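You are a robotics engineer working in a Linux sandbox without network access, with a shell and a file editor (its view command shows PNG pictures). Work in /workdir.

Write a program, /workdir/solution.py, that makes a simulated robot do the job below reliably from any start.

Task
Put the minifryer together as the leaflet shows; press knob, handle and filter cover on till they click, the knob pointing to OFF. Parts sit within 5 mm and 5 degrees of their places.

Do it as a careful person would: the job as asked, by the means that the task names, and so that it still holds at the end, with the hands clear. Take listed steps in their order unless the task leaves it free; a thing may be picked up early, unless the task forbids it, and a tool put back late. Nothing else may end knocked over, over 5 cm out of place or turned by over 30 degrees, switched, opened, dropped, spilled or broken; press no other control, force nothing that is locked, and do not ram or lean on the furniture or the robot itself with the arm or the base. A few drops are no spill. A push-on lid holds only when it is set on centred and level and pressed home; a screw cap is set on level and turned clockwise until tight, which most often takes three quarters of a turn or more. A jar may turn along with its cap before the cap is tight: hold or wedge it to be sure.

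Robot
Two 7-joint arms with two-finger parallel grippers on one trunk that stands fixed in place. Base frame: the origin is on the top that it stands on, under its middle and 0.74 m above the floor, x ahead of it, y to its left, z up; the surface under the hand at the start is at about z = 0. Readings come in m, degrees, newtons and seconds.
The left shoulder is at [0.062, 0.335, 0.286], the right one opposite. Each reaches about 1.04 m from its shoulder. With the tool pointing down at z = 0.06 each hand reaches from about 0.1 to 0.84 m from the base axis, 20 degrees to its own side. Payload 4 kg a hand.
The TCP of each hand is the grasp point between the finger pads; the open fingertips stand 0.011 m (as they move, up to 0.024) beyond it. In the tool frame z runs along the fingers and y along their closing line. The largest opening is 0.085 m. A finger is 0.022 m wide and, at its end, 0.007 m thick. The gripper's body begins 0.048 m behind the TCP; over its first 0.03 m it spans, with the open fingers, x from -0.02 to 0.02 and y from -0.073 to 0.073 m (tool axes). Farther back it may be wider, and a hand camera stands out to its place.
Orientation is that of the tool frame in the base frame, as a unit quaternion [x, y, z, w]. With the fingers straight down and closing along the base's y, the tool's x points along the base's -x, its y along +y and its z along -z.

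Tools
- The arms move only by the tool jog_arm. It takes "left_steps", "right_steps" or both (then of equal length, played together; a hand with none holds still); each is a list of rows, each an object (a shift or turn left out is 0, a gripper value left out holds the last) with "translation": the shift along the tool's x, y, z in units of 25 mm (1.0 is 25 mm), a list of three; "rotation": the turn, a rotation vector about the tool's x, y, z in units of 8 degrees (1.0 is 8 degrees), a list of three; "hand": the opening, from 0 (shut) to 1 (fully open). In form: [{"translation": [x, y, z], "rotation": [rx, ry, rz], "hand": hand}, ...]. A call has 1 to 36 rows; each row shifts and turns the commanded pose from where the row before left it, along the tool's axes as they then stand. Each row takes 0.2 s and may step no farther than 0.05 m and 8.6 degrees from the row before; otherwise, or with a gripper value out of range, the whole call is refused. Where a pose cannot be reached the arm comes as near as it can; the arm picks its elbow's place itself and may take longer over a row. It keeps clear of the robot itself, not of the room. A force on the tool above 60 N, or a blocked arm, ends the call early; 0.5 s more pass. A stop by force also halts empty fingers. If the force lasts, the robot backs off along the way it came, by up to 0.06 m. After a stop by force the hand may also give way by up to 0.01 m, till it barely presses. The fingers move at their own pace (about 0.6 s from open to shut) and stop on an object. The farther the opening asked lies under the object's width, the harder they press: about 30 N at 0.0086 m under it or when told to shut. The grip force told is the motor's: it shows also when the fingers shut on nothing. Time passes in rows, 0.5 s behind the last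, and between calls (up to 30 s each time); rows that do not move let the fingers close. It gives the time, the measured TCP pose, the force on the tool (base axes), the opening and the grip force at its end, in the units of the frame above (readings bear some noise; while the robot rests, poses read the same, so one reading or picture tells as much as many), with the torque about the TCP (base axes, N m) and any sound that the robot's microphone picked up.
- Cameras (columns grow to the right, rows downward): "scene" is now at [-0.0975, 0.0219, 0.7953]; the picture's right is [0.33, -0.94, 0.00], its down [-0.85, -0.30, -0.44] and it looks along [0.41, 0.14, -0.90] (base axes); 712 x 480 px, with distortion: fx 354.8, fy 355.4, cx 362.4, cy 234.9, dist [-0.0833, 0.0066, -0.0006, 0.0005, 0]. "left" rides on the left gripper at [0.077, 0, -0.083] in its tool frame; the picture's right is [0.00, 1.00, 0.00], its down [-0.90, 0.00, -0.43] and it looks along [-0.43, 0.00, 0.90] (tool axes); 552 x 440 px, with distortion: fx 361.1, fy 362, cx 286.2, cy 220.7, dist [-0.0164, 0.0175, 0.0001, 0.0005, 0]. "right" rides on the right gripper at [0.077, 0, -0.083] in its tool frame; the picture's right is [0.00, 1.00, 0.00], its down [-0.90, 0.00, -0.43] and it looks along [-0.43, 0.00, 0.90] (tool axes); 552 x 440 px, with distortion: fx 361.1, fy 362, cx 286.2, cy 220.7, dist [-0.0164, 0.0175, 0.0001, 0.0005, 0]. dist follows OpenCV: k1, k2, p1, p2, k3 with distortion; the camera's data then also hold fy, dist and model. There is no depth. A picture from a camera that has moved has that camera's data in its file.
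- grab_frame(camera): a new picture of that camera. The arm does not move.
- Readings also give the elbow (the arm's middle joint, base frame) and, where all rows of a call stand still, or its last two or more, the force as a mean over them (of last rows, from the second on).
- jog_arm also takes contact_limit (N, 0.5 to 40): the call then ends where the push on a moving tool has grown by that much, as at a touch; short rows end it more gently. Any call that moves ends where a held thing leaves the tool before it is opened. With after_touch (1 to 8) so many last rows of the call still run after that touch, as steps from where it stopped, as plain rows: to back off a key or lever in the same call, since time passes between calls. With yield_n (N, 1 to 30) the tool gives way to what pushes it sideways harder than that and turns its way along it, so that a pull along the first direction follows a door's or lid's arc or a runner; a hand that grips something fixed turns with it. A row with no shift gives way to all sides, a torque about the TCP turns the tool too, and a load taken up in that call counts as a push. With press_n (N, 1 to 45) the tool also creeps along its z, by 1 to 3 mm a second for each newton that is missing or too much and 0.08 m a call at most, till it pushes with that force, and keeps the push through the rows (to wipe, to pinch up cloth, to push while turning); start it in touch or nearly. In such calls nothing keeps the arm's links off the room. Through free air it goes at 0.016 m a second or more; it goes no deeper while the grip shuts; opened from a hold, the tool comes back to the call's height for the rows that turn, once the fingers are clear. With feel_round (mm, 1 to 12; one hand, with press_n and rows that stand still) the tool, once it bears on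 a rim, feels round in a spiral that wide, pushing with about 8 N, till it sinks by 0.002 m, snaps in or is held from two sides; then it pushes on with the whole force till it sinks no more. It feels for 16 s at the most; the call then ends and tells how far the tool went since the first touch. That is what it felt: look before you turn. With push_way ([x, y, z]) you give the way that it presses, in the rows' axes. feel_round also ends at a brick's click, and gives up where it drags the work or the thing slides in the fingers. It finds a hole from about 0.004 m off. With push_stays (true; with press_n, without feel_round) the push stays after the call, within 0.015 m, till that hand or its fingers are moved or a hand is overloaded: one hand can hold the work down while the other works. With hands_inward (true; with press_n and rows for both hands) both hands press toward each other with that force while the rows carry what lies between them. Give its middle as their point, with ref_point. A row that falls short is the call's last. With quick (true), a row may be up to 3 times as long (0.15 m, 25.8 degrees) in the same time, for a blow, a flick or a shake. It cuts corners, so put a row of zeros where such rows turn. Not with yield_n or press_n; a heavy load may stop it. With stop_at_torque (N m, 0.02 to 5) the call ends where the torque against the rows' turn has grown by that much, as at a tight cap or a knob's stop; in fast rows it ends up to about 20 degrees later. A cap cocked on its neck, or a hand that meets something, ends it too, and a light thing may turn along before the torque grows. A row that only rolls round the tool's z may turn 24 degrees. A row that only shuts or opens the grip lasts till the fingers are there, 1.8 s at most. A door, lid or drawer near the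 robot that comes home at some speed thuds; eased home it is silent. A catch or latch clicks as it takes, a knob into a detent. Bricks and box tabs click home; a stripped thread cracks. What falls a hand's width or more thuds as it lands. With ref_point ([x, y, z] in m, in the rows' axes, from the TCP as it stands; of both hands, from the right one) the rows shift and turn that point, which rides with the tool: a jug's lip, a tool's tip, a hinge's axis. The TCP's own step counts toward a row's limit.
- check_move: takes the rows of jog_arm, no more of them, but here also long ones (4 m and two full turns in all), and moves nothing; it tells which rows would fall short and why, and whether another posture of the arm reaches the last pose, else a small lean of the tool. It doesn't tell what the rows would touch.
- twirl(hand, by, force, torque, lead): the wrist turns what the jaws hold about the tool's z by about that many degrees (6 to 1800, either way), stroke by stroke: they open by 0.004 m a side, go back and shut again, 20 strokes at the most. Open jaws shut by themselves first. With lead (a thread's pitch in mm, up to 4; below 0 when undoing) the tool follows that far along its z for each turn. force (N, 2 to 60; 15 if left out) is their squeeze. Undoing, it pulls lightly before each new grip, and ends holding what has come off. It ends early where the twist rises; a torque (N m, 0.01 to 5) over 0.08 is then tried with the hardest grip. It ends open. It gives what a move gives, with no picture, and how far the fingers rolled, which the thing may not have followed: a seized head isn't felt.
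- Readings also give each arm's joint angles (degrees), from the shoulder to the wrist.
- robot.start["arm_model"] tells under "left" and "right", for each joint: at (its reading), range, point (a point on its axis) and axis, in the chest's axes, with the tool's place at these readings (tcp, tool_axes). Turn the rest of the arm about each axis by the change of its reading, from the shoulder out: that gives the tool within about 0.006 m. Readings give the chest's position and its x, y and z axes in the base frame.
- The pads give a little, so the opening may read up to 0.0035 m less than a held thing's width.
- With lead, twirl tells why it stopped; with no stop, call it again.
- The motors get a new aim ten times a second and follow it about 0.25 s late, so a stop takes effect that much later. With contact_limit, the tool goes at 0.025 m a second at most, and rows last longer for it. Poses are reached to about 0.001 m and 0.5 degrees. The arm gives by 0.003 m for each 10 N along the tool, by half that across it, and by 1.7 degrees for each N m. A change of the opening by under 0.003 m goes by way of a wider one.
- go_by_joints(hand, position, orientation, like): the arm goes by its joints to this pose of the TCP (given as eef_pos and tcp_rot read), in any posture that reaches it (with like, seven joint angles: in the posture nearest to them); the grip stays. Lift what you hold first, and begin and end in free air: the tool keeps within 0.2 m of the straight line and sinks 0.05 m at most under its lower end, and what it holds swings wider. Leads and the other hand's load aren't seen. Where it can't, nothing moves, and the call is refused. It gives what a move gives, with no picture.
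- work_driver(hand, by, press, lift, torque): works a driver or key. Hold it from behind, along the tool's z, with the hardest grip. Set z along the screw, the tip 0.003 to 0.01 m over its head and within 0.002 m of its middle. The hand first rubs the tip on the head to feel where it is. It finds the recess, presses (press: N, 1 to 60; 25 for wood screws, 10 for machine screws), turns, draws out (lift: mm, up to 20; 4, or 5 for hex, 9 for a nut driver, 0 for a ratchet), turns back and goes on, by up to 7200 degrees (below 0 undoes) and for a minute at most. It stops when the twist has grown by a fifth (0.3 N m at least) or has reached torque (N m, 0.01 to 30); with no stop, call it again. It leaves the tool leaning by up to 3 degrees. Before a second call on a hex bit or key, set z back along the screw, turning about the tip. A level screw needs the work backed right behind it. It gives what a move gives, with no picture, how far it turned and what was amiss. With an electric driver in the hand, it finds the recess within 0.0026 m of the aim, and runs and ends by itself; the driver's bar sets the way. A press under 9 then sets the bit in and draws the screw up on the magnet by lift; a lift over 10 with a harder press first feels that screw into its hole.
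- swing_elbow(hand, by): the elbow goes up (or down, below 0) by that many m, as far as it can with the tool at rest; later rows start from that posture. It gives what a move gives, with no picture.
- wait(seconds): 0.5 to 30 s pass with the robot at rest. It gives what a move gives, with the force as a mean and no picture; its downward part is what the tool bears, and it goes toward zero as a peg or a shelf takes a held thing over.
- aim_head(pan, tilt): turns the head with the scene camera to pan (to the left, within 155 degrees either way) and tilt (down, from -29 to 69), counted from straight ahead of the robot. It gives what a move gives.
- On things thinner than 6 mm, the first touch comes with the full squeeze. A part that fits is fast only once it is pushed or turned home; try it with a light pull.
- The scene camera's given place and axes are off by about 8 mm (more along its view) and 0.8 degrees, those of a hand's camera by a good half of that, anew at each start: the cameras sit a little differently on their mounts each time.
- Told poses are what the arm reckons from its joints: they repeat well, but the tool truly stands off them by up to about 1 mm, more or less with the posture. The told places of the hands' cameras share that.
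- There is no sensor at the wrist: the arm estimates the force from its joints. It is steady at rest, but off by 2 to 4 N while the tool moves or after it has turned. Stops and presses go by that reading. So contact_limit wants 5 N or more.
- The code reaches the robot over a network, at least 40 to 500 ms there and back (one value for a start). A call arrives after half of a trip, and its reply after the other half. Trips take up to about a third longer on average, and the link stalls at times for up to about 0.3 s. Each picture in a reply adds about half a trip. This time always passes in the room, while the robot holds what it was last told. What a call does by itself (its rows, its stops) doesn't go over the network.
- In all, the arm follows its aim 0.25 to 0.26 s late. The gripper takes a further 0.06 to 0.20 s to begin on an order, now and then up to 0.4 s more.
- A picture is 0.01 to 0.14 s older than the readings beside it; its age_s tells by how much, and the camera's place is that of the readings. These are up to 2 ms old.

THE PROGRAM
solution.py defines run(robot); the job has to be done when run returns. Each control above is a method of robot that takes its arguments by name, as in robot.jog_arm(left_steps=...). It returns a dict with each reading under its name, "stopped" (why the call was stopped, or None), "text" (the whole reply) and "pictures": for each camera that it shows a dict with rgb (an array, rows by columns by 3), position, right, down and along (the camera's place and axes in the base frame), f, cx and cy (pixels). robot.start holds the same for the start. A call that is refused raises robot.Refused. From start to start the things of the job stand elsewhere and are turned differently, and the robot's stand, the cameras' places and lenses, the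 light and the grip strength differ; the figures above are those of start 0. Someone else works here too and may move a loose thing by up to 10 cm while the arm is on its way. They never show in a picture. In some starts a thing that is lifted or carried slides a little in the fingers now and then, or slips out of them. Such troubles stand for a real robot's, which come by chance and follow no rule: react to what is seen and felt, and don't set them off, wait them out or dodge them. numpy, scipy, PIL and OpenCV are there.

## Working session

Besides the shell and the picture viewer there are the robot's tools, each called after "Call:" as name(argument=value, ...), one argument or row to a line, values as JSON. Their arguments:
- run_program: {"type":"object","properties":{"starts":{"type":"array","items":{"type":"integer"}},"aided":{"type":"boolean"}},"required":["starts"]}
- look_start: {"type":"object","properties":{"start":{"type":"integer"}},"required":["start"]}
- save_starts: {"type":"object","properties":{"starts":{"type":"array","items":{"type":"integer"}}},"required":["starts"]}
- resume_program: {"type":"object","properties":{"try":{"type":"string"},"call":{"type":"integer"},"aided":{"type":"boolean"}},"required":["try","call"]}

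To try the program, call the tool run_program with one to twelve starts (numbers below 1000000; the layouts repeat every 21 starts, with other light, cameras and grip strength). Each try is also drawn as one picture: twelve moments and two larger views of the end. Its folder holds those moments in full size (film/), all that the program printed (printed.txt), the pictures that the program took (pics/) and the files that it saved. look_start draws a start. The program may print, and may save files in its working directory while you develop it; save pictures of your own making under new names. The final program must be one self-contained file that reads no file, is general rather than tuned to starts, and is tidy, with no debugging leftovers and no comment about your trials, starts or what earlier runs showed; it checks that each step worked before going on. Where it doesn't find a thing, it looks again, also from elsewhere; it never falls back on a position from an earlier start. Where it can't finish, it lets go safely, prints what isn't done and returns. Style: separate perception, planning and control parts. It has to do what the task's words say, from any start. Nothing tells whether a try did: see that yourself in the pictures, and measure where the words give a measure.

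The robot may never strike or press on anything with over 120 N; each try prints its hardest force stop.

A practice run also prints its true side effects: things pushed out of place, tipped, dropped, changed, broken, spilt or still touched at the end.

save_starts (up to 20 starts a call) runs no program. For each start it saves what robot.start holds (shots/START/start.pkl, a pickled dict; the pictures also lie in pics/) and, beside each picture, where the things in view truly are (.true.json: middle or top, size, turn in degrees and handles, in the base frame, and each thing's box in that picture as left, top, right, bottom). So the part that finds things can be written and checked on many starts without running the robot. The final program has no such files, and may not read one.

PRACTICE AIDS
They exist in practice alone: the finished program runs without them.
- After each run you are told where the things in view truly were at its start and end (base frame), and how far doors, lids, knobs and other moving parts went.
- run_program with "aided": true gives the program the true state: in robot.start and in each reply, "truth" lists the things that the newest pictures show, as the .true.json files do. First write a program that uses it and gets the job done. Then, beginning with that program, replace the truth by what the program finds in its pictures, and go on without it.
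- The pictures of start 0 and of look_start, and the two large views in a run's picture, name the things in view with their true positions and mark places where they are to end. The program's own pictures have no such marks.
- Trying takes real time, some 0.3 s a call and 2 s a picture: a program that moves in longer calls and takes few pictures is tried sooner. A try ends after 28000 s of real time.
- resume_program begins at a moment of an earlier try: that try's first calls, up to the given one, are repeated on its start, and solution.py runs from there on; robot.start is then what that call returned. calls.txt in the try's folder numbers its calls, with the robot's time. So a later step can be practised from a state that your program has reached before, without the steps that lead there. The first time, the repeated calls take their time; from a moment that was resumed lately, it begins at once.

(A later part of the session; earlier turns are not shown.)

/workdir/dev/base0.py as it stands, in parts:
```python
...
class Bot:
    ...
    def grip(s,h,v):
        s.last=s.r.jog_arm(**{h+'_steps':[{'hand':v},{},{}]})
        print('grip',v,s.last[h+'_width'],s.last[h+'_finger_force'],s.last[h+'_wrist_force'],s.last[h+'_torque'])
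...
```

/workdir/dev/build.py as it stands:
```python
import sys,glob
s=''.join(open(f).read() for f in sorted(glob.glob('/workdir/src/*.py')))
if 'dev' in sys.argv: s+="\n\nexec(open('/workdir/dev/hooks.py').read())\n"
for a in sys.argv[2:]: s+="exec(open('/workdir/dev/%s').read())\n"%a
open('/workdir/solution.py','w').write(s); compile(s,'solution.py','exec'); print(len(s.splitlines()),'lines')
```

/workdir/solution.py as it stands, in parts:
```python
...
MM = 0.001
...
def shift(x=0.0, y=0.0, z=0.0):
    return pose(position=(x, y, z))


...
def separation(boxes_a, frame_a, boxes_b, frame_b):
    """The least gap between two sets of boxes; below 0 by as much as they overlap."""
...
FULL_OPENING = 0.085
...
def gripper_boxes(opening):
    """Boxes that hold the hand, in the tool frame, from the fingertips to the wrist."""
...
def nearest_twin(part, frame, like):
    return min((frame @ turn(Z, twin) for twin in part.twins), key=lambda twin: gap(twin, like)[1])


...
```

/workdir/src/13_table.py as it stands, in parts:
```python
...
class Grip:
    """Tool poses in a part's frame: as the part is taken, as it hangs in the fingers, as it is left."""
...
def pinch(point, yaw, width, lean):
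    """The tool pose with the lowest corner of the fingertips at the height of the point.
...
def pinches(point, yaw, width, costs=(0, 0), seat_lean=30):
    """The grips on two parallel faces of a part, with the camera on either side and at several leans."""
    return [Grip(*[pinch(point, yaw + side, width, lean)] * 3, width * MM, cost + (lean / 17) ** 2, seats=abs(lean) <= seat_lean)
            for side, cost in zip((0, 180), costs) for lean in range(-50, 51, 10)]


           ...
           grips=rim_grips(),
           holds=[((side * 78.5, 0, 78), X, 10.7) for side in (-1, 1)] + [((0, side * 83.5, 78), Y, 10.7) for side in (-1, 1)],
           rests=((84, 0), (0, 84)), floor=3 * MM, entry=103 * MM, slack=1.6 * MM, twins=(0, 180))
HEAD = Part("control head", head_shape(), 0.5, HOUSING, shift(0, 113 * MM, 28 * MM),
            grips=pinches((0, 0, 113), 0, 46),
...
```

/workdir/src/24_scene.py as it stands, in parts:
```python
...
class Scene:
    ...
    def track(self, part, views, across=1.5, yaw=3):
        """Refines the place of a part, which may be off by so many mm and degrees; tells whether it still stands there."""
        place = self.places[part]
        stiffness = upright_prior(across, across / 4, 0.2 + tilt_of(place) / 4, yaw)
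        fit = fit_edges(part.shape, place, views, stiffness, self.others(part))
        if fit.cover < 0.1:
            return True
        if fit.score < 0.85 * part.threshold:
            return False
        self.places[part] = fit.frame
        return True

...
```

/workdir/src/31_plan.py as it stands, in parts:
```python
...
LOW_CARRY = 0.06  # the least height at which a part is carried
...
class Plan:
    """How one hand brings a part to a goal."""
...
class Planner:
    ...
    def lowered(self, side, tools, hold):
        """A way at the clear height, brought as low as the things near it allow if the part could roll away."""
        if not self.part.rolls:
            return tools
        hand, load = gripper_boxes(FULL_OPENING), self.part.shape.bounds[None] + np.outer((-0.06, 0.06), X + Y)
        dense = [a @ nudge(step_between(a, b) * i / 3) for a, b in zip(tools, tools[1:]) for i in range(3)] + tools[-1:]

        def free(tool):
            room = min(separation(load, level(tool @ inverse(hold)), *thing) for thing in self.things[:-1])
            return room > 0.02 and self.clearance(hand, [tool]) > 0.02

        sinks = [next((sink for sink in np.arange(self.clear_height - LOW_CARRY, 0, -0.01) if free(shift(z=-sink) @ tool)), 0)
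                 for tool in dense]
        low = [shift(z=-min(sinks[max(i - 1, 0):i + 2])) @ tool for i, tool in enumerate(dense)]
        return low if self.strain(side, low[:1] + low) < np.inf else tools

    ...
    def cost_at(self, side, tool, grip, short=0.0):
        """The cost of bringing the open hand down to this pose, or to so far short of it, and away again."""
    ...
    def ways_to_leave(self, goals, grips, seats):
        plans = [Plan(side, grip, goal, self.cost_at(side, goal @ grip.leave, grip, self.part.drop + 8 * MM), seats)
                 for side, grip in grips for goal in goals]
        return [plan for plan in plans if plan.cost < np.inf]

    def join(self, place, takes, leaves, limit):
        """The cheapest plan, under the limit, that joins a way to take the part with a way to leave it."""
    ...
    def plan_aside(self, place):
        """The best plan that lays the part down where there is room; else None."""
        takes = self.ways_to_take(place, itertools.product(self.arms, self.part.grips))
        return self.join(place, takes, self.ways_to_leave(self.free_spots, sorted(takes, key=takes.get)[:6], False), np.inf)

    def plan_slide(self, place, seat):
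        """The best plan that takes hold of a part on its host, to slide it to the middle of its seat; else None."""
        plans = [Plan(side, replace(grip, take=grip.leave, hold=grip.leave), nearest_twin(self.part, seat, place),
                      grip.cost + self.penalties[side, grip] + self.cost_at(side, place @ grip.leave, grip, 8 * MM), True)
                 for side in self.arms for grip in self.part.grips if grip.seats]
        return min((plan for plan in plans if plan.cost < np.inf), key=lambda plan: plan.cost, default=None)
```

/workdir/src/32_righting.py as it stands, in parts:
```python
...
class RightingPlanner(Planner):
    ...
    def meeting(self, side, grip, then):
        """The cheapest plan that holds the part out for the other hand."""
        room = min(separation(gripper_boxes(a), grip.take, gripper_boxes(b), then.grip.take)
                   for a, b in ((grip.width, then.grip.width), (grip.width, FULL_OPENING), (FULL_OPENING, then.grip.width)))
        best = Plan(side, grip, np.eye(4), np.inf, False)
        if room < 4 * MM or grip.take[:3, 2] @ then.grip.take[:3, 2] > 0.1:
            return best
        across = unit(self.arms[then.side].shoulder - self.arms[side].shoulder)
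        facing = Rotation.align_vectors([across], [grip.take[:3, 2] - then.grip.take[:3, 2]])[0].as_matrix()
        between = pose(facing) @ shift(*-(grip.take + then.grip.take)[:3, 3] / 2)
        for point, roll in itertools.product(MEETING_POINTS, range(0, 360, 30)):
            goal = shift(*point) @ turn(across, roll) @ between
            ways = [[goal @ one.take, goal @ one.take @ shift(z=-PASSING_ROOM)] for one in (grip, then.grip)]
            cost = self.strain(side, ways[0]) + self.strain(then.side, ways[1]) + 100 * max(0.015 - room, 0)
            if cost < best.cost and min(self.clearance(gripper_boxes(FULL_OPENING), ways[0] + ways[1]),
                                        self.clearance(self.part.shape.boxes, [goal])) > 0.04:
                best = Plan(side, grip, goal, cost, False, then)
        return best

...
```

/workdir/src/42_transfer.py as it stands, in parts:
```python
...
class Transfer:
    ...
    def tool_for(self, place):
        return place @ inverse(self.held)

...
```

```bash
cd /workdir; cat src/41_crew.py src/42_transfer.py
```

```text
# Poses from which the left hand sees the table (x, y, z, yaw, lean); the right hand's are mirrored.
LOOKOUTS = ((0.36, 0.30, 0.42, 80, 15), (0.48, 0.32, 0.40, 125, 15), (0.36, 0.25, 0.42, 180, -10),
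            (0.33, 0.15, 0.42, -90, 0), (0.40, 0.10, 0.40, 30, -5))
DETOURS = ((0, 0, 0, 0, 0), (-0.06, 0, -0.02, 25, 0), (-0.02, -0.04, 0.03, -25, 0))  # added to them, to look again
REST = (0.33, 0.33, 0.76, 180, -50)


def station(side, x, y, z, yaw, lean):
    mirror = 1 if side == "left" else -1
    return shift(x, mirror * y, z) @ turn(Z, mirror * yaw) @ turn(Y, 180 - lean)


class Crew:
    """Both hands. One works at a time, while the other rests out of its way."""

    def __init__(self, robot):
        self.hands = {side: Hand(robot, side) for side in ("left", "right")}
        self.arms = {side: hand.arm for side, hand in self.hands.items()}
        self.hand = self.hands["right"]

    def use(self, side):
        if side != self.hand.side:
            self.rest(self.hand)
            self.hand = self.hands[side]
        if self.hand.width < FULL_OPENING - 2 * MM:
            self.hand.open(FULL_OPENING)
        return self.hand

    @staticmethod
    def rest(hand):
        hand.travel(station(hand.side, *REST))

    def tours(self):
        """Yields sets of views of the whole table, each from other places."""
        for detour in DETOURS:
            views = []
            for side in self.hands:
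                hand = self.use(side)
                for lookout in LOOKOUTS:
                    with suppress(Setback):
                        views.append(hand.picture_from(station(side, *np.add(lookout, detour))))
            yield views


LET_GO_HEIGHT = 12 * MM  # over its seat, up to which a part that does not click may be let go
ROOM_IN_PAN = 60.5 * MM, 67.3 * MM  # for the shut fingertips, from its middle along x and y


class Transfer:
    """One hand's work on one part, from the approach to the release."""

    def __init__(self, hand, planner, plan):
        self.hand, self.planner, self.plan = hand, planner, plan
        self.scene, self.part, self.grip = planner.scene, planner.part, plan.grip
        self.opening = self.grip.width + 2 * self.grip.play
        self.held = None  # the part's pose in the tool frame, while it is in the fingers
        self.origin = None  # the part's pose before it was lifted

    def tool_for(self, place):
        return place @ inverse(self.held)

    def height_over(self, seat):
        return (inverse(seat) @ self.hand.tool @ self.held)[2, 3]

    def check_grip(self):
        if abs(self.hand.width - self.grip.width) > 5 * MM:
            raise Setback(f"the {self.part.name} is not in the fingers")

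    def watch(self):
        """Takes a picture and sees how the part lies in the fingers."""
        view = self.hand.picture()
        self.check_grip()
        held = self.scene.track_held(self.part, self.held, view)
        if held is None:
            raise Setback(f"the {self.part.name} is not seen in the fingers")
        self.held = held
        return view

    def sight(self):
        """Takes a picture of the part before the fingers; returns the tool pose that takes it."""
        if not self.scene.track(self.part, [self.hand.picture()]):
            raise Moved(f"the {self.part.name} is not where it was")
        return self.scene.places[self.part] @ self.grip.take

    def take(self):
        hand, planner, back = self.hand, self.planner, shift(z=-STAND_OFF)
        hand.travel(planner.perch(hand.side, self.scene.places[self.part] @ self.grip.take @ back))
        take = self.sight()
        hand.move(planner.overhead(take @ back))
        hand.open(self.opening)
        hand.move(take @ back, pace=CARRY_PACE)
        take = self.sight()
        if hand.feel_to(take @ shift(z=-0.8 * STAND_OFF), take) and gap(hand.tool, take)[0] > 2.5 * MM:
            raise Setback(f"the fingers met something on their way to the {self.part.name}")
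        take = self.sight()
        if gap(hand.tool, take)[0] > 4 * MM:
            hand.feel_to(take)
        hand.open(0)
        miss = step_between(hand.tool, take)
        self.held = shift(miss[0], 0, miss[2]) @ inverse(self.grip.take)
        self.check_grip()

    def lift(self):
        hand, planner, hold = self.hand, self.planner, self.grip.hold
        self.origin = hand.tool @ self.held
        self.held = inverse(hold) @ self.grip.take @ self.held
        _, corner = planner.way_out(hand.tool, self.grip)
        hand.move(corner, *planner.lowered(hand.side, [planner.lifted(corner, hold)], hold), pace=GENTLE_PACE)
        self.watch()

    def carry(self, goal):
        hand, planner, hold = self.hand, self.planner, inverse(self.held)
        ends, tools = [planner.lifted(tool, hold) for tool in (hand.tool, goal @ hold)], None
        if max(tilt_of(tool @ self.held) for tool in ends) < 30:
            tools = planner.route(hand.side, *ends, hold, self.grip.width)[1]
        way = planner.lowered(hand.side, tools, hold) if tools else planner.swing(hand.side, *ends, hold)
        hand.move(*way, pace=GENTLE_PACE if self.part.rolls else CARRY_PACE)

    def take_over(self, giver):
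        """Takes hold of the part that the other hand holds out."""
        hand = self.hand
        hand.travel(self.scene.places[self.part] @ self.grip.take @ shift(z=-PASSING_ROOM))
        giver.watch()
        place = self.scene.places[self.part]
        hand.move(place @ self.grip.take @ shift(z=-0.05), pace=CARRY_PACE)
        if hand.feel_to(place @ self.grip.take):
            raise Setback(f"the fingers met something on their way to the {self.part.name}")
        hand.open(0)
        self.check_grip()
        self.held, self.origin = inverse(hand.tool) @ place, self.plan.goal

    def stand_back(self):
        """Leaves the part to the other hand."""
        self.held = None
        self.hand.open(FULL_OPENING)
        self.hand.follow([self.hand.tool @ shift(z=-PASSING_ROOM)], CARRY_PACE)
        Crew.rest(self.hand)

    def lay_down(self, goal):
        tool = self.tool_for(goal)
        _, corner = self.planner.way_out(tool, self.grip)
        self.carry(corner @ self.held)
        self.hand.move(raised(corner, tool[2, 3] + 0.04), pace=CARRY_PACE)
        self.hand.feel_to(shift(z=-0.01) @ tool)

    def watch_seat(self):
        """Takes a picture that shows the part and its host; returns the seat."""
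        scene, part, view = self.scene, self.part, self.watch()
        if not scene.track_fryer([view], follow=part not in (PAN, BASKET)):  # these two hide too much of it
            raise Moved("the fryer is not where it was")
        if part.host is not HOUSING:
            scene.track(part.host, [view], across=1, yaw=0.5)
        return nearest_twin(part, scene.seat(part), self.plan.goal)

    def aim(self):
        """Holds the part just over the mouth of its seat, correcting by pictures; returns the seat."""
        for clearance in (0.025, 0.005, 0.004, 0.004):
            seat = self.watch_seat()
            tool = self.tool_for(seat @ shift(0, -self.part.shy, self.part.entry + clearance))
            miss = np.linalg.norm((tool - self.hand.tool)[:2, 3])
            self.hand.move(raised(tool, self.hand.tool[2, 3]), tool, pace=GENTLE_PACE)
            if clearance < 0.005 and miss < 1 * MM:
                break
        return seat

    def insert(self):
        """Lowers the part onto its seat, and presses it home if it has to click."""
        hand, part = self.hand, self.part
        self.carry(self.plan.goal @ shift(y=-part.shy))
        for attempt in range(3):
            seat, hand.clicked = self.aim(), False
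            if part is PAN:
                self.lower_pan(seat)
            else:
                self.lower(seat)
            if part.clicks:
                self.press_home(seat)
            elif attempt and part is not PAN and self.height_over(seat) > LET_GO_HEIGHT:
                hand.press(10, feel_round=4)
            if hand.clicked if part.clicks else self.height_over(seat) < LET_GO_HEIGHT:
                self.origin = None
                if part.drop:  # the fingertips bear on the host, and would drag it along as they open
                    hand.move(shift(z=1.2 * MM) @ hand.tool)
                return
            hand.move(self.planner.lifted(hand.tool, inverse(self.held)), pace=GENTLE_PACE)
        raise Setback(f"the {part.name} would not go home")

    def lower(self, seat):
        """Lowers the part till it touches; where it misses the mouth of its seat, tries a little to each side."""
        hand, part = self.hand, self.part
        for x, y in part.pecks:
            hand.feel_to(*(self.tool_for(seat @ shift(x * MM, y * MM, z)) for z in (part.entry + 0.004, -0.005)))
            if hand.clicked or self.height_over(seat) < part.entry / 2 or (x, y) == part.pecks[-1]:
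                return
            hand.move(shift(z=4 * MM) @ hand.tool)

    def press_home(self, seat):
        hand, part = self.hand, self.part
        entered = self.height_over(seat) < part.entry / 2
        if not hand.clicked and entered:
            hand.press(20)
        if not hand.clicked and (entered or part is not HANDLE):  # on top of its stud, the handle would drag the basket
            hand.press(22, feel_round=4)
        if hand.clicked and part is HANDLE:
            self.slide()

    def lower_pan(self, seat):
        """Inside the housing the hand comes upright, so that its outer finger passes the housing's wall."""
        hand, grip, hanging = self.hand, self.grip, self.held
        halfway = self.tool_for(seat @ shift(z=0.037))
        if hand.feel_to(halfway):
            return
        out = np.sign(grip.leave[0, 3])
        slid = np.subtract(*(apply(held, RIM * (out, 1, 1)) for held in (hanging, inverse(grip.hold))))
        self.held = shift(slid[0], 0, slid[2]) @ inverse(grip.leave)
        way = [self.tool_for(seat @ shift(out * x * MM, 0, z * MM)) for x, z in ((3, 37), (3, 15), (-0.5, 5), (-0.5, -2))]
        hand.move(way[0], pace=GENTLE_PACE)
        if hand.feel_to(*way[1:], limit=12) and self.height_over(seat) > LET_GO_HEIGHT:
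            self.held = hanging
            hand.move(way[0], halfway, pace=GENTLE_PACE)

    def slide(self):
        """Shifts the part, which rests on its host, to its home."""
        place = level(self.hand.tool @ self.held)
        home = nearest_twin(self.part, self.scene.home(self.part), place)
        self.hand.feel_to(shift(z=place[2, 3] - home[2, 3] + 0.5 * MM) @ home @ inverse(place) @ self.hand.tool)

    def centre_pan(self):
        """Pushes the pan to the middle of the housing, from inside and with the shut fingertips."""
        hand, place, seat = self.hand, self.scene.places[PAN], self.plan.goal
        middle = place @ pinch((0, 0, 88), 90 * np.sign(-self.grip.leave[1, 0]), 0, 0)
        hand.travel(self.planner.perch(hand.side, middle))
        hand.move(self.planner.overhead(middle))
        hand.open(0)
        if not hand.feel_to(shift(z=0.02) @ middle, middle):
            for axis, room, miss in zip(place[:3, :2].T, ROOM_IN_PAN, step_between(place, seat)):
                if abs(miss) > 1.2 * MM:
                    hand.move(shift(*axis * np.sign(miss) * (room - 6 * MM)) @ middle, pace=CARRY_PACE)
                    hand.feel_to(shift(*axis * (np.sign(miss) * room + miss)) @ middle)
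                    hand.move(middle, pace=CARRY_PACE)
        hand.move(self.planner.overhead(middle), pace=CARRY_PACE)
        hand.open(FULL_OPENING)

    def release(self):
        hand = self.hand
        if self.held is not None:
            self.scene.places[self.part], self.held = hand.tool @ self.held, None
            hand.open(max(self.opening, hand.width + 10 * MM))
        away = hand.tool @ shift(z=-STAND_OFF * (hand.tool[2, 3] < self.planner.clear_height))
        hand.move(away, self.planner.overhead(away), pace=CARRY_PACE)
        hand.open(FULL_OPENING)

    def rise(self):
        self.hand.move(self.planner.perch(self.hand.side, self.hand.tool))

    def put_back(self):
        """Lays the part down, if it is still in the fingers: where it was taken, or else right below."""
        hand = self.hand
        if self.held is not None and self.origin is not None and hand.width > 3 * MM:
            try:
                hand.follow([self.planner.lifted(hand.tool, inverse(self.held))], GENTLE_PACE)
                self.lay_down(self.origin)
            except Setback:
                lowest = extent(self.part.shape.boxes, hand.tool @ self.held)[0][2]
                hand.feel_to(shift(z=-lowest * (hand.width > 3 * MM)) @ hand.tool)
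```

```bash
cd /workdir; cat src/43_job.py
```

```text
ATTEMPTS = 12  # moves for each part
SEARCHES = 11  # rounds of pictures for a part that is lost


class Job:
    """The steps of the assembly."""

    def __init__(self, robot):
        self.crew = Crew(robot)
        self.scene = Scene({side: arm.shoulder for side, arm in self.crew.arms.items()})
        self.transfer = None  # the one that is under way
        self.clicked = set()  # the parts that were heard to click home
        self.shifts = defaultdict(int)  # how often each part has been shifted to the middle
        self.penalties = defaultdict(float)  # for each hand and grip that has failed

    def planner(self, part):
        return RightingPlanner(self.crew.arms, part, self.scene, self.penalties)

    def survey(self):
        for views in itertools.accumulate(self.crew.tours()):
            self.scene.survey(views)
            if len(self.scene.places) == len(PLAINEST_FIRST):
                break
        for side, hand in self.crew.hands.items():
            hand.mount_error = nudge(self.scene.mounts[side])
        if HOUSING not in self.scene.places:
            raise DeadEnd("the housing is not to be seen")

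    def look_at(self, part, point):
        """Two views of the point, by the hand at work if that can reach."""
        for hand in sorted(self.crew.hands.values(), key=lambda hand: hand is not self.crew.hand):
            vantages = self.planner(part).vantages(hand.side, hand.tool, point)
            if vantages:
                return [self.crew.use(hand.side).picture_from(vantage) for vantage in vantages]
        return []

    def inspect(self, part, *views):
        """Sees how the part sits on the fryer; tells whether it is there."""
        top = apply(self.scene.seat(part), part.shape.bounds[1] * Z)
        return self.scene.inspect(part, [*views, *self.look_at(part, top)])

    def search(self, part):
        """Finds a part that was lost from sight. It is believed only where it has been seen from nearby."""
        scene, views, visited, tours = self.scene, [], [], self.crew.tours()
        middle, last = part.shape.bounds.mean(axis=0), scene.places.pop(part, None)
        hunch = None if last is None else np.r_[apply(last, middle)[:2], 0.05]
        for count, margin in enumerate(np.linspace(0.08, 0, SEARCHES)):
            if hunch is None or count % 3 == 2:
                views = views[-6:] + next(tours, [])
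            else:
                views = views[-14:] + self.look_at(part, hunch)
                visited.append(hunch)
            if not scene.track_fryer(views):
                scene.locate_fryer(views)
            hunch = None
            for fit in scene.find_fallen(part, views):
                point = apply(fit.frame, middle)
                distance = min((np.linalg.norm((point - other)[:2]) for other in visited), default=np.inf)
                if fit.proof > part.threshold + margin and distance < 0.15:
                    scene.accept(part, fit, views)
                    return
                if fit.evidence > 0.9 * part.threshold and distance > 0.04:
                    hunch = point
                    break
        raise DeadEnd(f"the {part.name} is not to be seen")

    def begin(self, planner, plan):
        if plan is None:
            raise Setback(f"no hand can bring the {planner.part.name} to its place")
        self.transfer = Transfer(self.crew.use(plan.side), planner, plan)
        return self.transfer

    def finish(self, transfer, part):
        """Lets go, and sees how the part has come to lie."""
        transfer.release()
        view = transfer.hand.picture()
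        transfer.rise()
        self.transfer = None
        if not transfer.plan.seats:
            self.search(part)
        elif not self.inspect(part, view):
            raise Setback(f"the {part.name} is not where it was put")

    def break_off(self, setback):
        """Puts back what the hand carries, and brings the hand up."""
        transfer, self.transfer = self.transfer, None
        if transfer:
            self.penalties[transfer.hand.side, transfer.grip] += 0.5 if isinstance(setback, Moved) else 3
            for step in transfer.put_back, transfer.release, transfer.rise:
                with suppress(Setback):
                    step()

    def pass_on(self, giver):
        """Hands the part over to the other hand; returns that hand's transfer."""
        plan = giver.plan.then
        taker = Transfer(self.crew.hands[plan.side], giver.planner, plan)
        giver.carry(giver.plan.goal)
        giver.watch()
        try:
            taker.take_over(giver)
        except Setback:
            taker.stand_back()
            raise
        self.transfer, self.crew.hand = taker, taker.hand
        giver.stand_back()
        taker.watch()
        return taker

    def bring(self, planner, plan):
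        """Carries a part to its seat, or to a spot from which that is easier."""
        part, transfer = planner.part, self.begin(planner, plan)
        transfer.take()
        transfer.lift()
        if transfer.plan.then:
            transfer = self.pass_on(transfer)
        if transfer.plan.seats:
            transfer.insert()
            self.clicked |= {part} if part.clicks else set()
        else:
            transfer.lay_down(transfer.plan.goal)
        self.finish(transfer, part)

    def centre(self, loose, part):
        """Shifts what has play on its seat, the part or its host, to the middle."""
        planner = self.planner(loose)
        transfer = self.begin(planner, planner.plan_slide(self.scene.places[loose], self.scene.seat(loose)))
        if loose is PAN:
            transfer.centre_pan()
        else:
            transfer.take()
            transfer.slide()
        self.finish(transfer, part)

    def lay_aside(self, part):
        """Takes the part from where the handle will overhang it; tells whether nothing was left to do."""
        planner, place = self.planner(part), self.scene.places[part]
        plan = self.scene.overhung(part, place) and planner.plan_aside(place)
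        if plan:
            self.bring(planner, plan)
        return not plan

    def install(self, part):
        """Makes the next move that brings the part home; tells whether nothing was left to do."""
        scene, planner, place = self.scene, self.planner(part), self.scene.places[part]
        loose = [one for one in (part, part.host) if scene.astray(one) > one.slack + self.shifts[part] * 0.4 * MM]
        if not (part in self.clicked if part.clicks else scene.seated(part)):
            plan = planner.plan(place, scene.seat(part)) if tilt_of(place) < 30 else None
            self.bring(planner, plan or planner.plan_righting(place))
        elif loose and self.shifts[part] < 4:
            self.shifts[part] += 1
            self.centre(loose[0], part)
        else:
            scene.fryer.append(part)
        return part in scene.fryer

    def repeat(self, move, part, lost=False):
        """Repeats a move till nothing is left to do. After a setback, the part is looked for anew."""
        for _ in range(ATTEMPTS):
            try:
                if lost or part not in self.scene.places:
                    self.search(part)
                    lost = False
                if move(part):
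                    return
            except Setback as setback:
                print("Trying again:", setback)
                self.break_off(setback)
                lost = True
        raise DeadEnd(f"the {part.name} could not be fitted")

    def assemble(self):
        for part in STEPS:
            for later in AFTER_HANDLE if part is HANDLE else ():
                self.repeat(self.lay_aside, later)
            self.repeat(self.install, part)
        for part in HANDLE, COVER:  # they ride on loose parts, which a later step may have shifted
            self.scene.fryer.remove(part)
            self.repeat(self.install, part, lost=not self.inspect(part))

    def run(self):
        try:
            self.survey()
            self.assemble()
        except (Setback, DeadEnd) as reason:
            print("Giving up:", reason)
        with suppress(Setback):
            self.crew.rest(self.crew.hand)
        for part in STEPS:
            if part not in self.scene.fryer or self.scene.astray(part) > 5 * MM:
                print(f"Not done: the {part.name} is not in its place")


def run(robot):
    Job(robot).run()
```

```bash
cd /workdir/dev; cat sub.py; cat > tmp.py <<'EOF'
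import pathlib
def sub(path, old, new):
    p = pathlib.Path('/workdir/src')/path
    s = p.read_text()
    assert s.count(old) == 1, (path, old, s.count(old))
    p.write_text(s.replace(old, new))

sub('13_table.py',
'''    return [Grip(*[pinch(point, yaw + side, width, lean)] * 3, width * MM, cost + (lean / 17) ** 2, seats=abs(lean) <= seat_lean)
''',
'''    return [Grip(*[pinch(point, yaw + side, width, lean)] * 3, width * MM, cost + (lean / 17) ** 2,
                 seats=abs(lean) <= seat_lean)
''')
sub('13_table.py',
'''           holds=[((side * 78.5, 0, 78), X, 10.7) for side in (-1, 1)] + [((0, side * 83.5, 78), Y, 10.7) for side in (-1, 1)],
''',
'''           holds=[((side * 78.5, 0, 78), X, 10.7) for side in (-1, 1)]
           + [((0, side * 83.5, 78), Y, 10.7) for side in (-1, 1)],
''')
sub('24_scene.py',
'''"""Refines the place of a part, which may be off by so many mm and degrees; tells whether it still stands there."""''',
'''"""Refines the place of a part, which may be off by so many mm and degrees; tells whether it is there."""''')
sub('31_plan.py',
'''        sinks = [next((sink for sink in np.arange(self.clear_height - LOW_CARRY, 0, -0.01) if free(shift(z=-sink) @ tool)), 0)
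                 for tool in dense]
''',
'''        depths = np.arange(self.clear_height - LOW_CARRY, 0, -0.01)
        sinks = [next((sink for sink in depths if free(shift(z=-sink) @ tool)), 0) for tool in dense]
''')
sub('31_plan.py',
'''        return self.join(place, takes, self.ways_to_leave(self.free_spots, sorted(takes, key=takes.get)[:6], False), np.inf)
''',
'''        leaves = self.ways_to_leave(self.free_spots, sorted(takes, key=takes.get)[:6], False)
        return self.join(place, takes, leaves, np.inf)
''')
sub('31_plan.py',
'''"""The best plan that takes hold of a part on its host, to slide it to the middle of its seat; else None."""''',
'''"""The best plan that grips a part on its host, to slide it to the middle of its seat; else None."""''')
sub('32_righting.py',
'''        room = min(separation(gripper_boxes(a), grip.take, gripper_boxes(b), then.grip.take)
                   for a, b in ((grip.width, then.grip.width), (grip.width, FULL_OPENING), (FULL_OPENING, then.grip.width)))
''',
'''        openings = (grip.width, then.grip.width), (grip.width, FULL_OPENING), (FULL_OPENING, then.grip.width)
        room = min(separation(gripper_boxes(a), grip.take, gripper_boxes(b), then.grip.take) for a, b in openings)
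''')
EOF
python tmp.py; cd /workdir; python dev/build.py; awk 'length>120{print FILENAME": "FNR": "length}' solution.py; diff solution.py dev/solution_031.py; cd dev; python unused.py; grep -n "open(\|pickle\|exec(\|import os\|truth" ../solution.py | grep -v "hand.open\|def open"
```

```text
def sub(f,a,b):
    f='/workdir/'+(f if '/' in f else __import__('glob').glob('/workdir/src/%s*'%f)[0][9:]); s=open(f).read(); assert s.count(a)>=1,(f,a); open(f,'w').write(s.replace(a,b))
def between(f,a,b,new):
    "replace from a up to (not including) b"
    f='/workdir/'+(f if '/' in f else __import__('glob').glob('/workdir/src/%s*'%f)[0][9:]); s=open(f).read(); i=s.index(a); j=s.index(b,i+1) if b else len(s); open(f,'w').write(s[:i]+new+s[j:])
2155 lines
solution.py: 1492: 122
solution.py: 1910: 122
527,528c527
<     return [Grip(*[pinch(point, yaw + side, width, lean)] * 3, width * MM, cost + (lean / 17) ** 2,
<                  seats=abs(lean) <= seat_lean)
---
>     return [Grip(*[pinch(point, yaw + side, width, lean)] * 3, width * MM, cost + (lean / 17) ** 2, seats=abs(lean) <= seat_lean)
574,575c573
<            holds=[((side * 78.5, 0, 78), X, 10.7) for side in (-1, 1)]
<            + [((0, side * 83.5, 78), Y, 10.7) for side in (-1, 1)],
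---
>            holds=[((side * 78.5, 0, 78), X, 10.7) for side in (-1, 1)] + [((0, side * 83.5, 78), Y, 10.7) for side in (-1, 1)],
1102c1100
<         """Refines the place of a part, which may be off by so many mm and degrees; tells whether it is there."""
---
>         """Refines the place of a part, which may be off by so many mm and degrees; tells whether it still stands there."""
1352,1353c1350,1351
<         depths = np.arange(self.clear_height - LOW_CARRY, 0, -0.01)
<         sinks = [next((sink for sink in depths if free(shift(z=-sink) @ tool)), 0) for tool in dense]
---
>         sinks = [next((sink for sink in np.arange(self.clear_height - LOW_CARRY, 0, -0.01) if free(shift(z=-sink) @ tool)), 0)
>                  for tool in dense]
1486,1487c1484
<         leaves = self.ways_to_leave(self.free_spots, sorted(takes, key=takes.get)[:6], False)
<         return self.join(place, takes, leaves, np.inf)
---
>         return self.join(place, takes, self.ways_to_leave(self.free_spots, sorted(takes, key=takes.get)[:6], False), np.inf)
1490c1487
<         """The best plan that grips a part on its host, to slide it to the middle of its seat; else None."""
---
>         """The best plan that takes hold of a part on its host, to slide it to the middle of its seat; else None."""
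1532,1533c1529,1530
<         openings = (grip.width, then.grip.width), (grip.width, FULL_OPENING), (FULL_OPENING, then.grip.width)
<         room = min(separation(gripper_boxes(a), grip.take, gripper_boxes(b), then.grip.take) for a, b in openings)
---
>         room = min(separation(gripper_boxes(a), grip.take, gripper_boxes(b), then.grip.take)
>                    for a, b in ((grip.width, then.grip.width), (grip.width, FULL_OPENING), (FULL_OPENING, then.grip.width)))
long lines 2 122
```

```bash
cd /workdir; sed -n '1489,1495p;1905,1914p' solution.py
```

```text
    def plan_slide(self, place, seat):
        """The best plan that grips a part on its host, to slide it to the middle of its seat; else None."""
        plans = [Plan(side, replace(grip, take=grip.leave, hold=grip.leave), nearest_twin(self.part, seat, place),
                      grip.cost + self.penalties[side, grip] + self.cost_at(side, place @ grip.leave, grip, 8 * MM), True)
                 for side in self.arms for grip in self.part.grips if grip.seats]
        return min((plan for plan in plans if plan.cost < np.inf), key=lambda plan: plan.cost, default=None)

        if hand.feel_to(halfway):
            return
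        out = np.sign(grip.leave[0, 3])
        slid = np.subtract(*(apply(held, RIM * (out, 1, 1)) for held in (hanging, inverse(grip.hold))))
        self.held = shift(slid[0], 0, slid[2]) @ inverse(grip.leave)
        way = [self.tool_for(seat @ shift(out * x * MM, 0, z * MM)) for x, z in ((3, 37), (3, 15), (-0.5, 5), (-0.5, -2))]
        hand.move(way[0], pace=GENTLE_PACE)
        if hand.feel_to(*way[1:], limit=12) and self.height_over(seat) > LET_GO_HEIGHT:
            self.held = hanging
            hand.move(way[0], halfway, pace=GENTLE_PACE)
```

```bash
cd /workdir/dev; cat > tmp.py <<'EOF'
import pathlib
def sub(path, old, new):
    p = pathlib.Path('/workdir/src')/path
    s = p.read_text()
    assert s.count(old) == 1, (path, old, s.count(old))
    p.write_text(s.replace(old, new))
sub('31_plan.py',
'''        plans = [Plan(side, replace(grip, take=grip.leave, hold=grip.leave), nearest_twin(self.part, seat, place),
                      grip.cost + self.penalties[side, grip] + self.cost_at(side, place @ grip.leave, grip, 8 * MM), True)
                 for side in self.arms for grip in self.part.grips if grip.seats]
''',
'''        goal, plans = nearest_twin(self.part, seat, place), []
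        for side, grip in itertools.product(self.arms, [grip for grip in self.part.grips if grip.seats]):
            cost = grip.cost + self.penalties[side, grip] + self.cost_at(side, place @ grip.leave, grip, 8 * MM)
            plans.append(Plan(side, replace(grip, take=grip.leave, hold=grip.leave), goal, cost, True))
''')
sub('42_transfer.py',
'''        way = [self.tool_for(seat @ shift(out * x * MM, 0, z * MM)) for x, z in ((3, 37), (3, 15), (-0.5, 5), (-0.5, -2))]
''',
'''        way = [self.tool_for(seat @ shift(out * x * MM, 0, z * MM))
               for x, z in ((3, 37), (3, 15), (-0.5, 5), (-0.5, -2))]
''')
EOF
python tmp.py; cd /workdir; python dev/build.py; awk 'length>120{print FILENAME": "FNR": "length}' solution.py; python -c "
import runpy; m=runpy.run_path('solution.py'); print('run' in m)"; cd dev; python unused.py; grep -n "^SNAP\|import" t_plan.py | head; cp ../solution.py solution_033.py
```

```text
2157 lines
True
long lines 0 120
1:from surv import *
```

```bash
cd /workdir/dev; cat t_plan.py; cat surv.py | head -40; cat t_right.py | head -40
```

```text
from surv import *
P={k:globals()[k.upper()] for k in NAMES}
def arms_of(n):
    s=pickle.load(open(glob.glob(f'/workdir/runs/01[456]_start{n}/start.pkl')[0],'rb')); ch=pose(np.array(s['chest axes']).T,s['chest position'])
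    return {h:Arm(s['arm_model'][h],ch) for h in ('left','right')}
def scene_of(n):
    arms=arms_of(n); S=Scene({h:a.shoulder for h,a in arms.items()}); F,S.mounts,B,S.bounds=pickle.load(open(f'/workdir/dev/scenes/{n}.pkl','rb'))
    S.places={P[k]:T for k,T in F.items()}; S.boards=[(board_shape(round(b[0,1,0]*2e3)),f) for b,f in B]; return arms,S
if __name__=='__main__':
  print([p.name for p in STEPS])
  for n in (list(map(int,sys.argv[1:])) or range(42,63)):
    arms,S=scene_of(n); t0=time.time(); line=''
    for p in STEPS[:int(os.environ.get("N",8))]:
        line+=' |'
        for q in AFTER_HANDLE if p is HANDLE else ():
            if S.overhung(q,S.places[q]):
                r=Planner(arms,q,S,defaultdict(float)).plan_aside(S.places[q]); line+=' ASIDE %s'%(r and '%s %.1f'%(r.side[0],r.cost))
                if r: S.places[q]=r.goal
        for _ in range(3):
            r=Planner(arms,p,S,defaultdict(float)).plan(S.places[p],S.seat(p))
            line+=(' %s %2.0f %4.1f'%(r.side[0],180-tilt_of(r.grip.take),r.cost) if r else ' ---------')
            if not r or r.seats: break
            S.places[p]=r.goal; line+=' >'
        S.places[p]=S.seat(p); pl=Planner(arms,p,S,defaultdict(float))
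        if r and len(pl.vantages(r.side,r.goal@r.grip.leave,apply(S.seat(p),p.shape.bounds[1]*Z)))<2: line+=' NOV'
        if p.slack<1 and not pl.plan_slide(S.places[p],S.seat(p)): line+=' NOS'
        S.fryer.append(p)
    print('%2d %2.0f'%(n%21,time.time()-t0),line)
import sys; sys.path.insert(0,'/workdir/dev')
from lib import *
NAMES={'housing':('minifryer housing',-4.5,62),'pan':('oil pan',0,50),'head':('control head',76.5,77),'basket':('small fry basket',28.5,52),'lid':('minifryer lid',0,26),'filter':('grease filter',0,4.5),'knob':('heat knob',0,11),'handle':('basket handle',36.5,9),'cover':('filter cover',0,6.5)}
SH={k:globals()[k+'_shape']() for k in NAMES}
def truth_poses(tr,T=None,tilt=None):
    T={} if T is None else T; tilt={} if tilt is None else tilt
    for t in tr or []:
        for k,(n,y,z) in NAMES.items():
            if t['name']==n: T[k]=shift(*t['centre'])@turn(Z,t['yaw'])@shift(0,y*MM,-z*MM); tilt[k]=t['tilt']
    return T,tilt
def centre(k,T): return apply(T,np.array([0,-NAMES[k][1],NAMES[k][2]])*MM)
def load_survey(n):
    d=glob.glob(f'/workdir/runs/01[456]_start{n}')[0]
    V=list(loadv(d+'/v/[lr]*.pkl').values()); T={};tilt={}
    for v in V: truth_poses(v.d['truth'],T,tilt)
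    return V,T,tilt
from t_plan import *
rng=np.random.default_rng(0)
for n in map(int,sys.argv[1:]):
    arms,S=scene_of(n)
    for p in STEPS:
        line='';t0=time.time()
        for rest in p.rests:
            pl=RightingPlanner(arms,p,S,defaultdict(float)); c=apply(S.places[p],p.shape.bounds.mean(axis=0)*(1,1,0))
            T=shift(*c[:2],.008)@turn(Z,rng.uniform(0,360))@p.shape.top_view(rest)[0]; r=pl.plan_righting(T)
            line+=' %s:%s'%(rest,r and '%.1f%s'%(r.cost,'P' if r.then else ''))
        print(n,p.name,line.replace(', ',','),'%.0fs'%(time.time()-t0)); S.places[p]=S.seat(p); S.fryer.append(p)
```

```bash
cd /workdir/dev; head -12 lib.py; timeout 400 python t_plan.py 55 56; timeout 150 python t_right.py 55
```

```text
import glob,pickle,sys,os,re,time
def source(maxn='99'):
    return ''.join(open(f).read() for f in sorted(glob.glob('/workdir/src/*.py')) if os.path.basename(f)[:2]<=maxn)
for _f in sorted(glob.glob('/workdir/src/*.py')): exec(compile(open(_f).read(),_f,'exec'))
np.set_printoptions(suppress=True,linewidth=200)
def loadv(pat):
    out={}
    for f in sorted(glob.glob(pat)):
        d=pickle.load(open(f,'rb')); v=View(d,d['hand'] if d['hand']!='scene' else None,d['width'] or 0); v.name=f.split('/')[-1][:-4]; v.d={k:x for k,x in d.items() if k!='rgb'}; out[v.name]=v
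    return out
def draw(view,traces,scale=2,crop=True,gam=0.7,size=None,label=''):
    im=(255*(view.rgb[:,:,::-1]/255)**gam).astype('u1')
['pan', 'control head', 'knob', 'basket', 'handle', 'lid', 'filter', 'filter cover']
13 14  | l 17  1.6 | l 20  1.7 | l  0  0.2 | l  0  0.1 | ASIDE r 3.3 l 10  4.9 > l  0  0.2 | l  0  0.1 | l  0  0.1 | l  0  0.5
14  9  | l 23  4.8 | r 10  0.7 | l  0  0.1 | l  0  0.1 | ASIDE r 0.2 l  0  3.1 | l  0  0.1 | l  0  0.2 | r  0  0.4
55 pan  (84,0):6.6 (0,84):19.9P 3s
55 control head  (-90,0):None (0,90):6.5P (0,-90):9.1 5s
55 knob  (180,0):6.1P (135,0):6.2P (-135,0):6.2P (90,0):8.2P (-90,0):5.5 (0,95):6.6P (0,-95):3.9 45s
55 basket  (-90,0):4.7P (0,90):None (0,-90):None (166,0):6.0P 6s
55 handle  (0,180):5.9P (0,90):5.8P (0,-90):5.4P 16s
55 lid  0s
55 filter  0s
55 filter cover  (180,0):5.8P (90,0):5.9P (0,90):4.7P 23s
```

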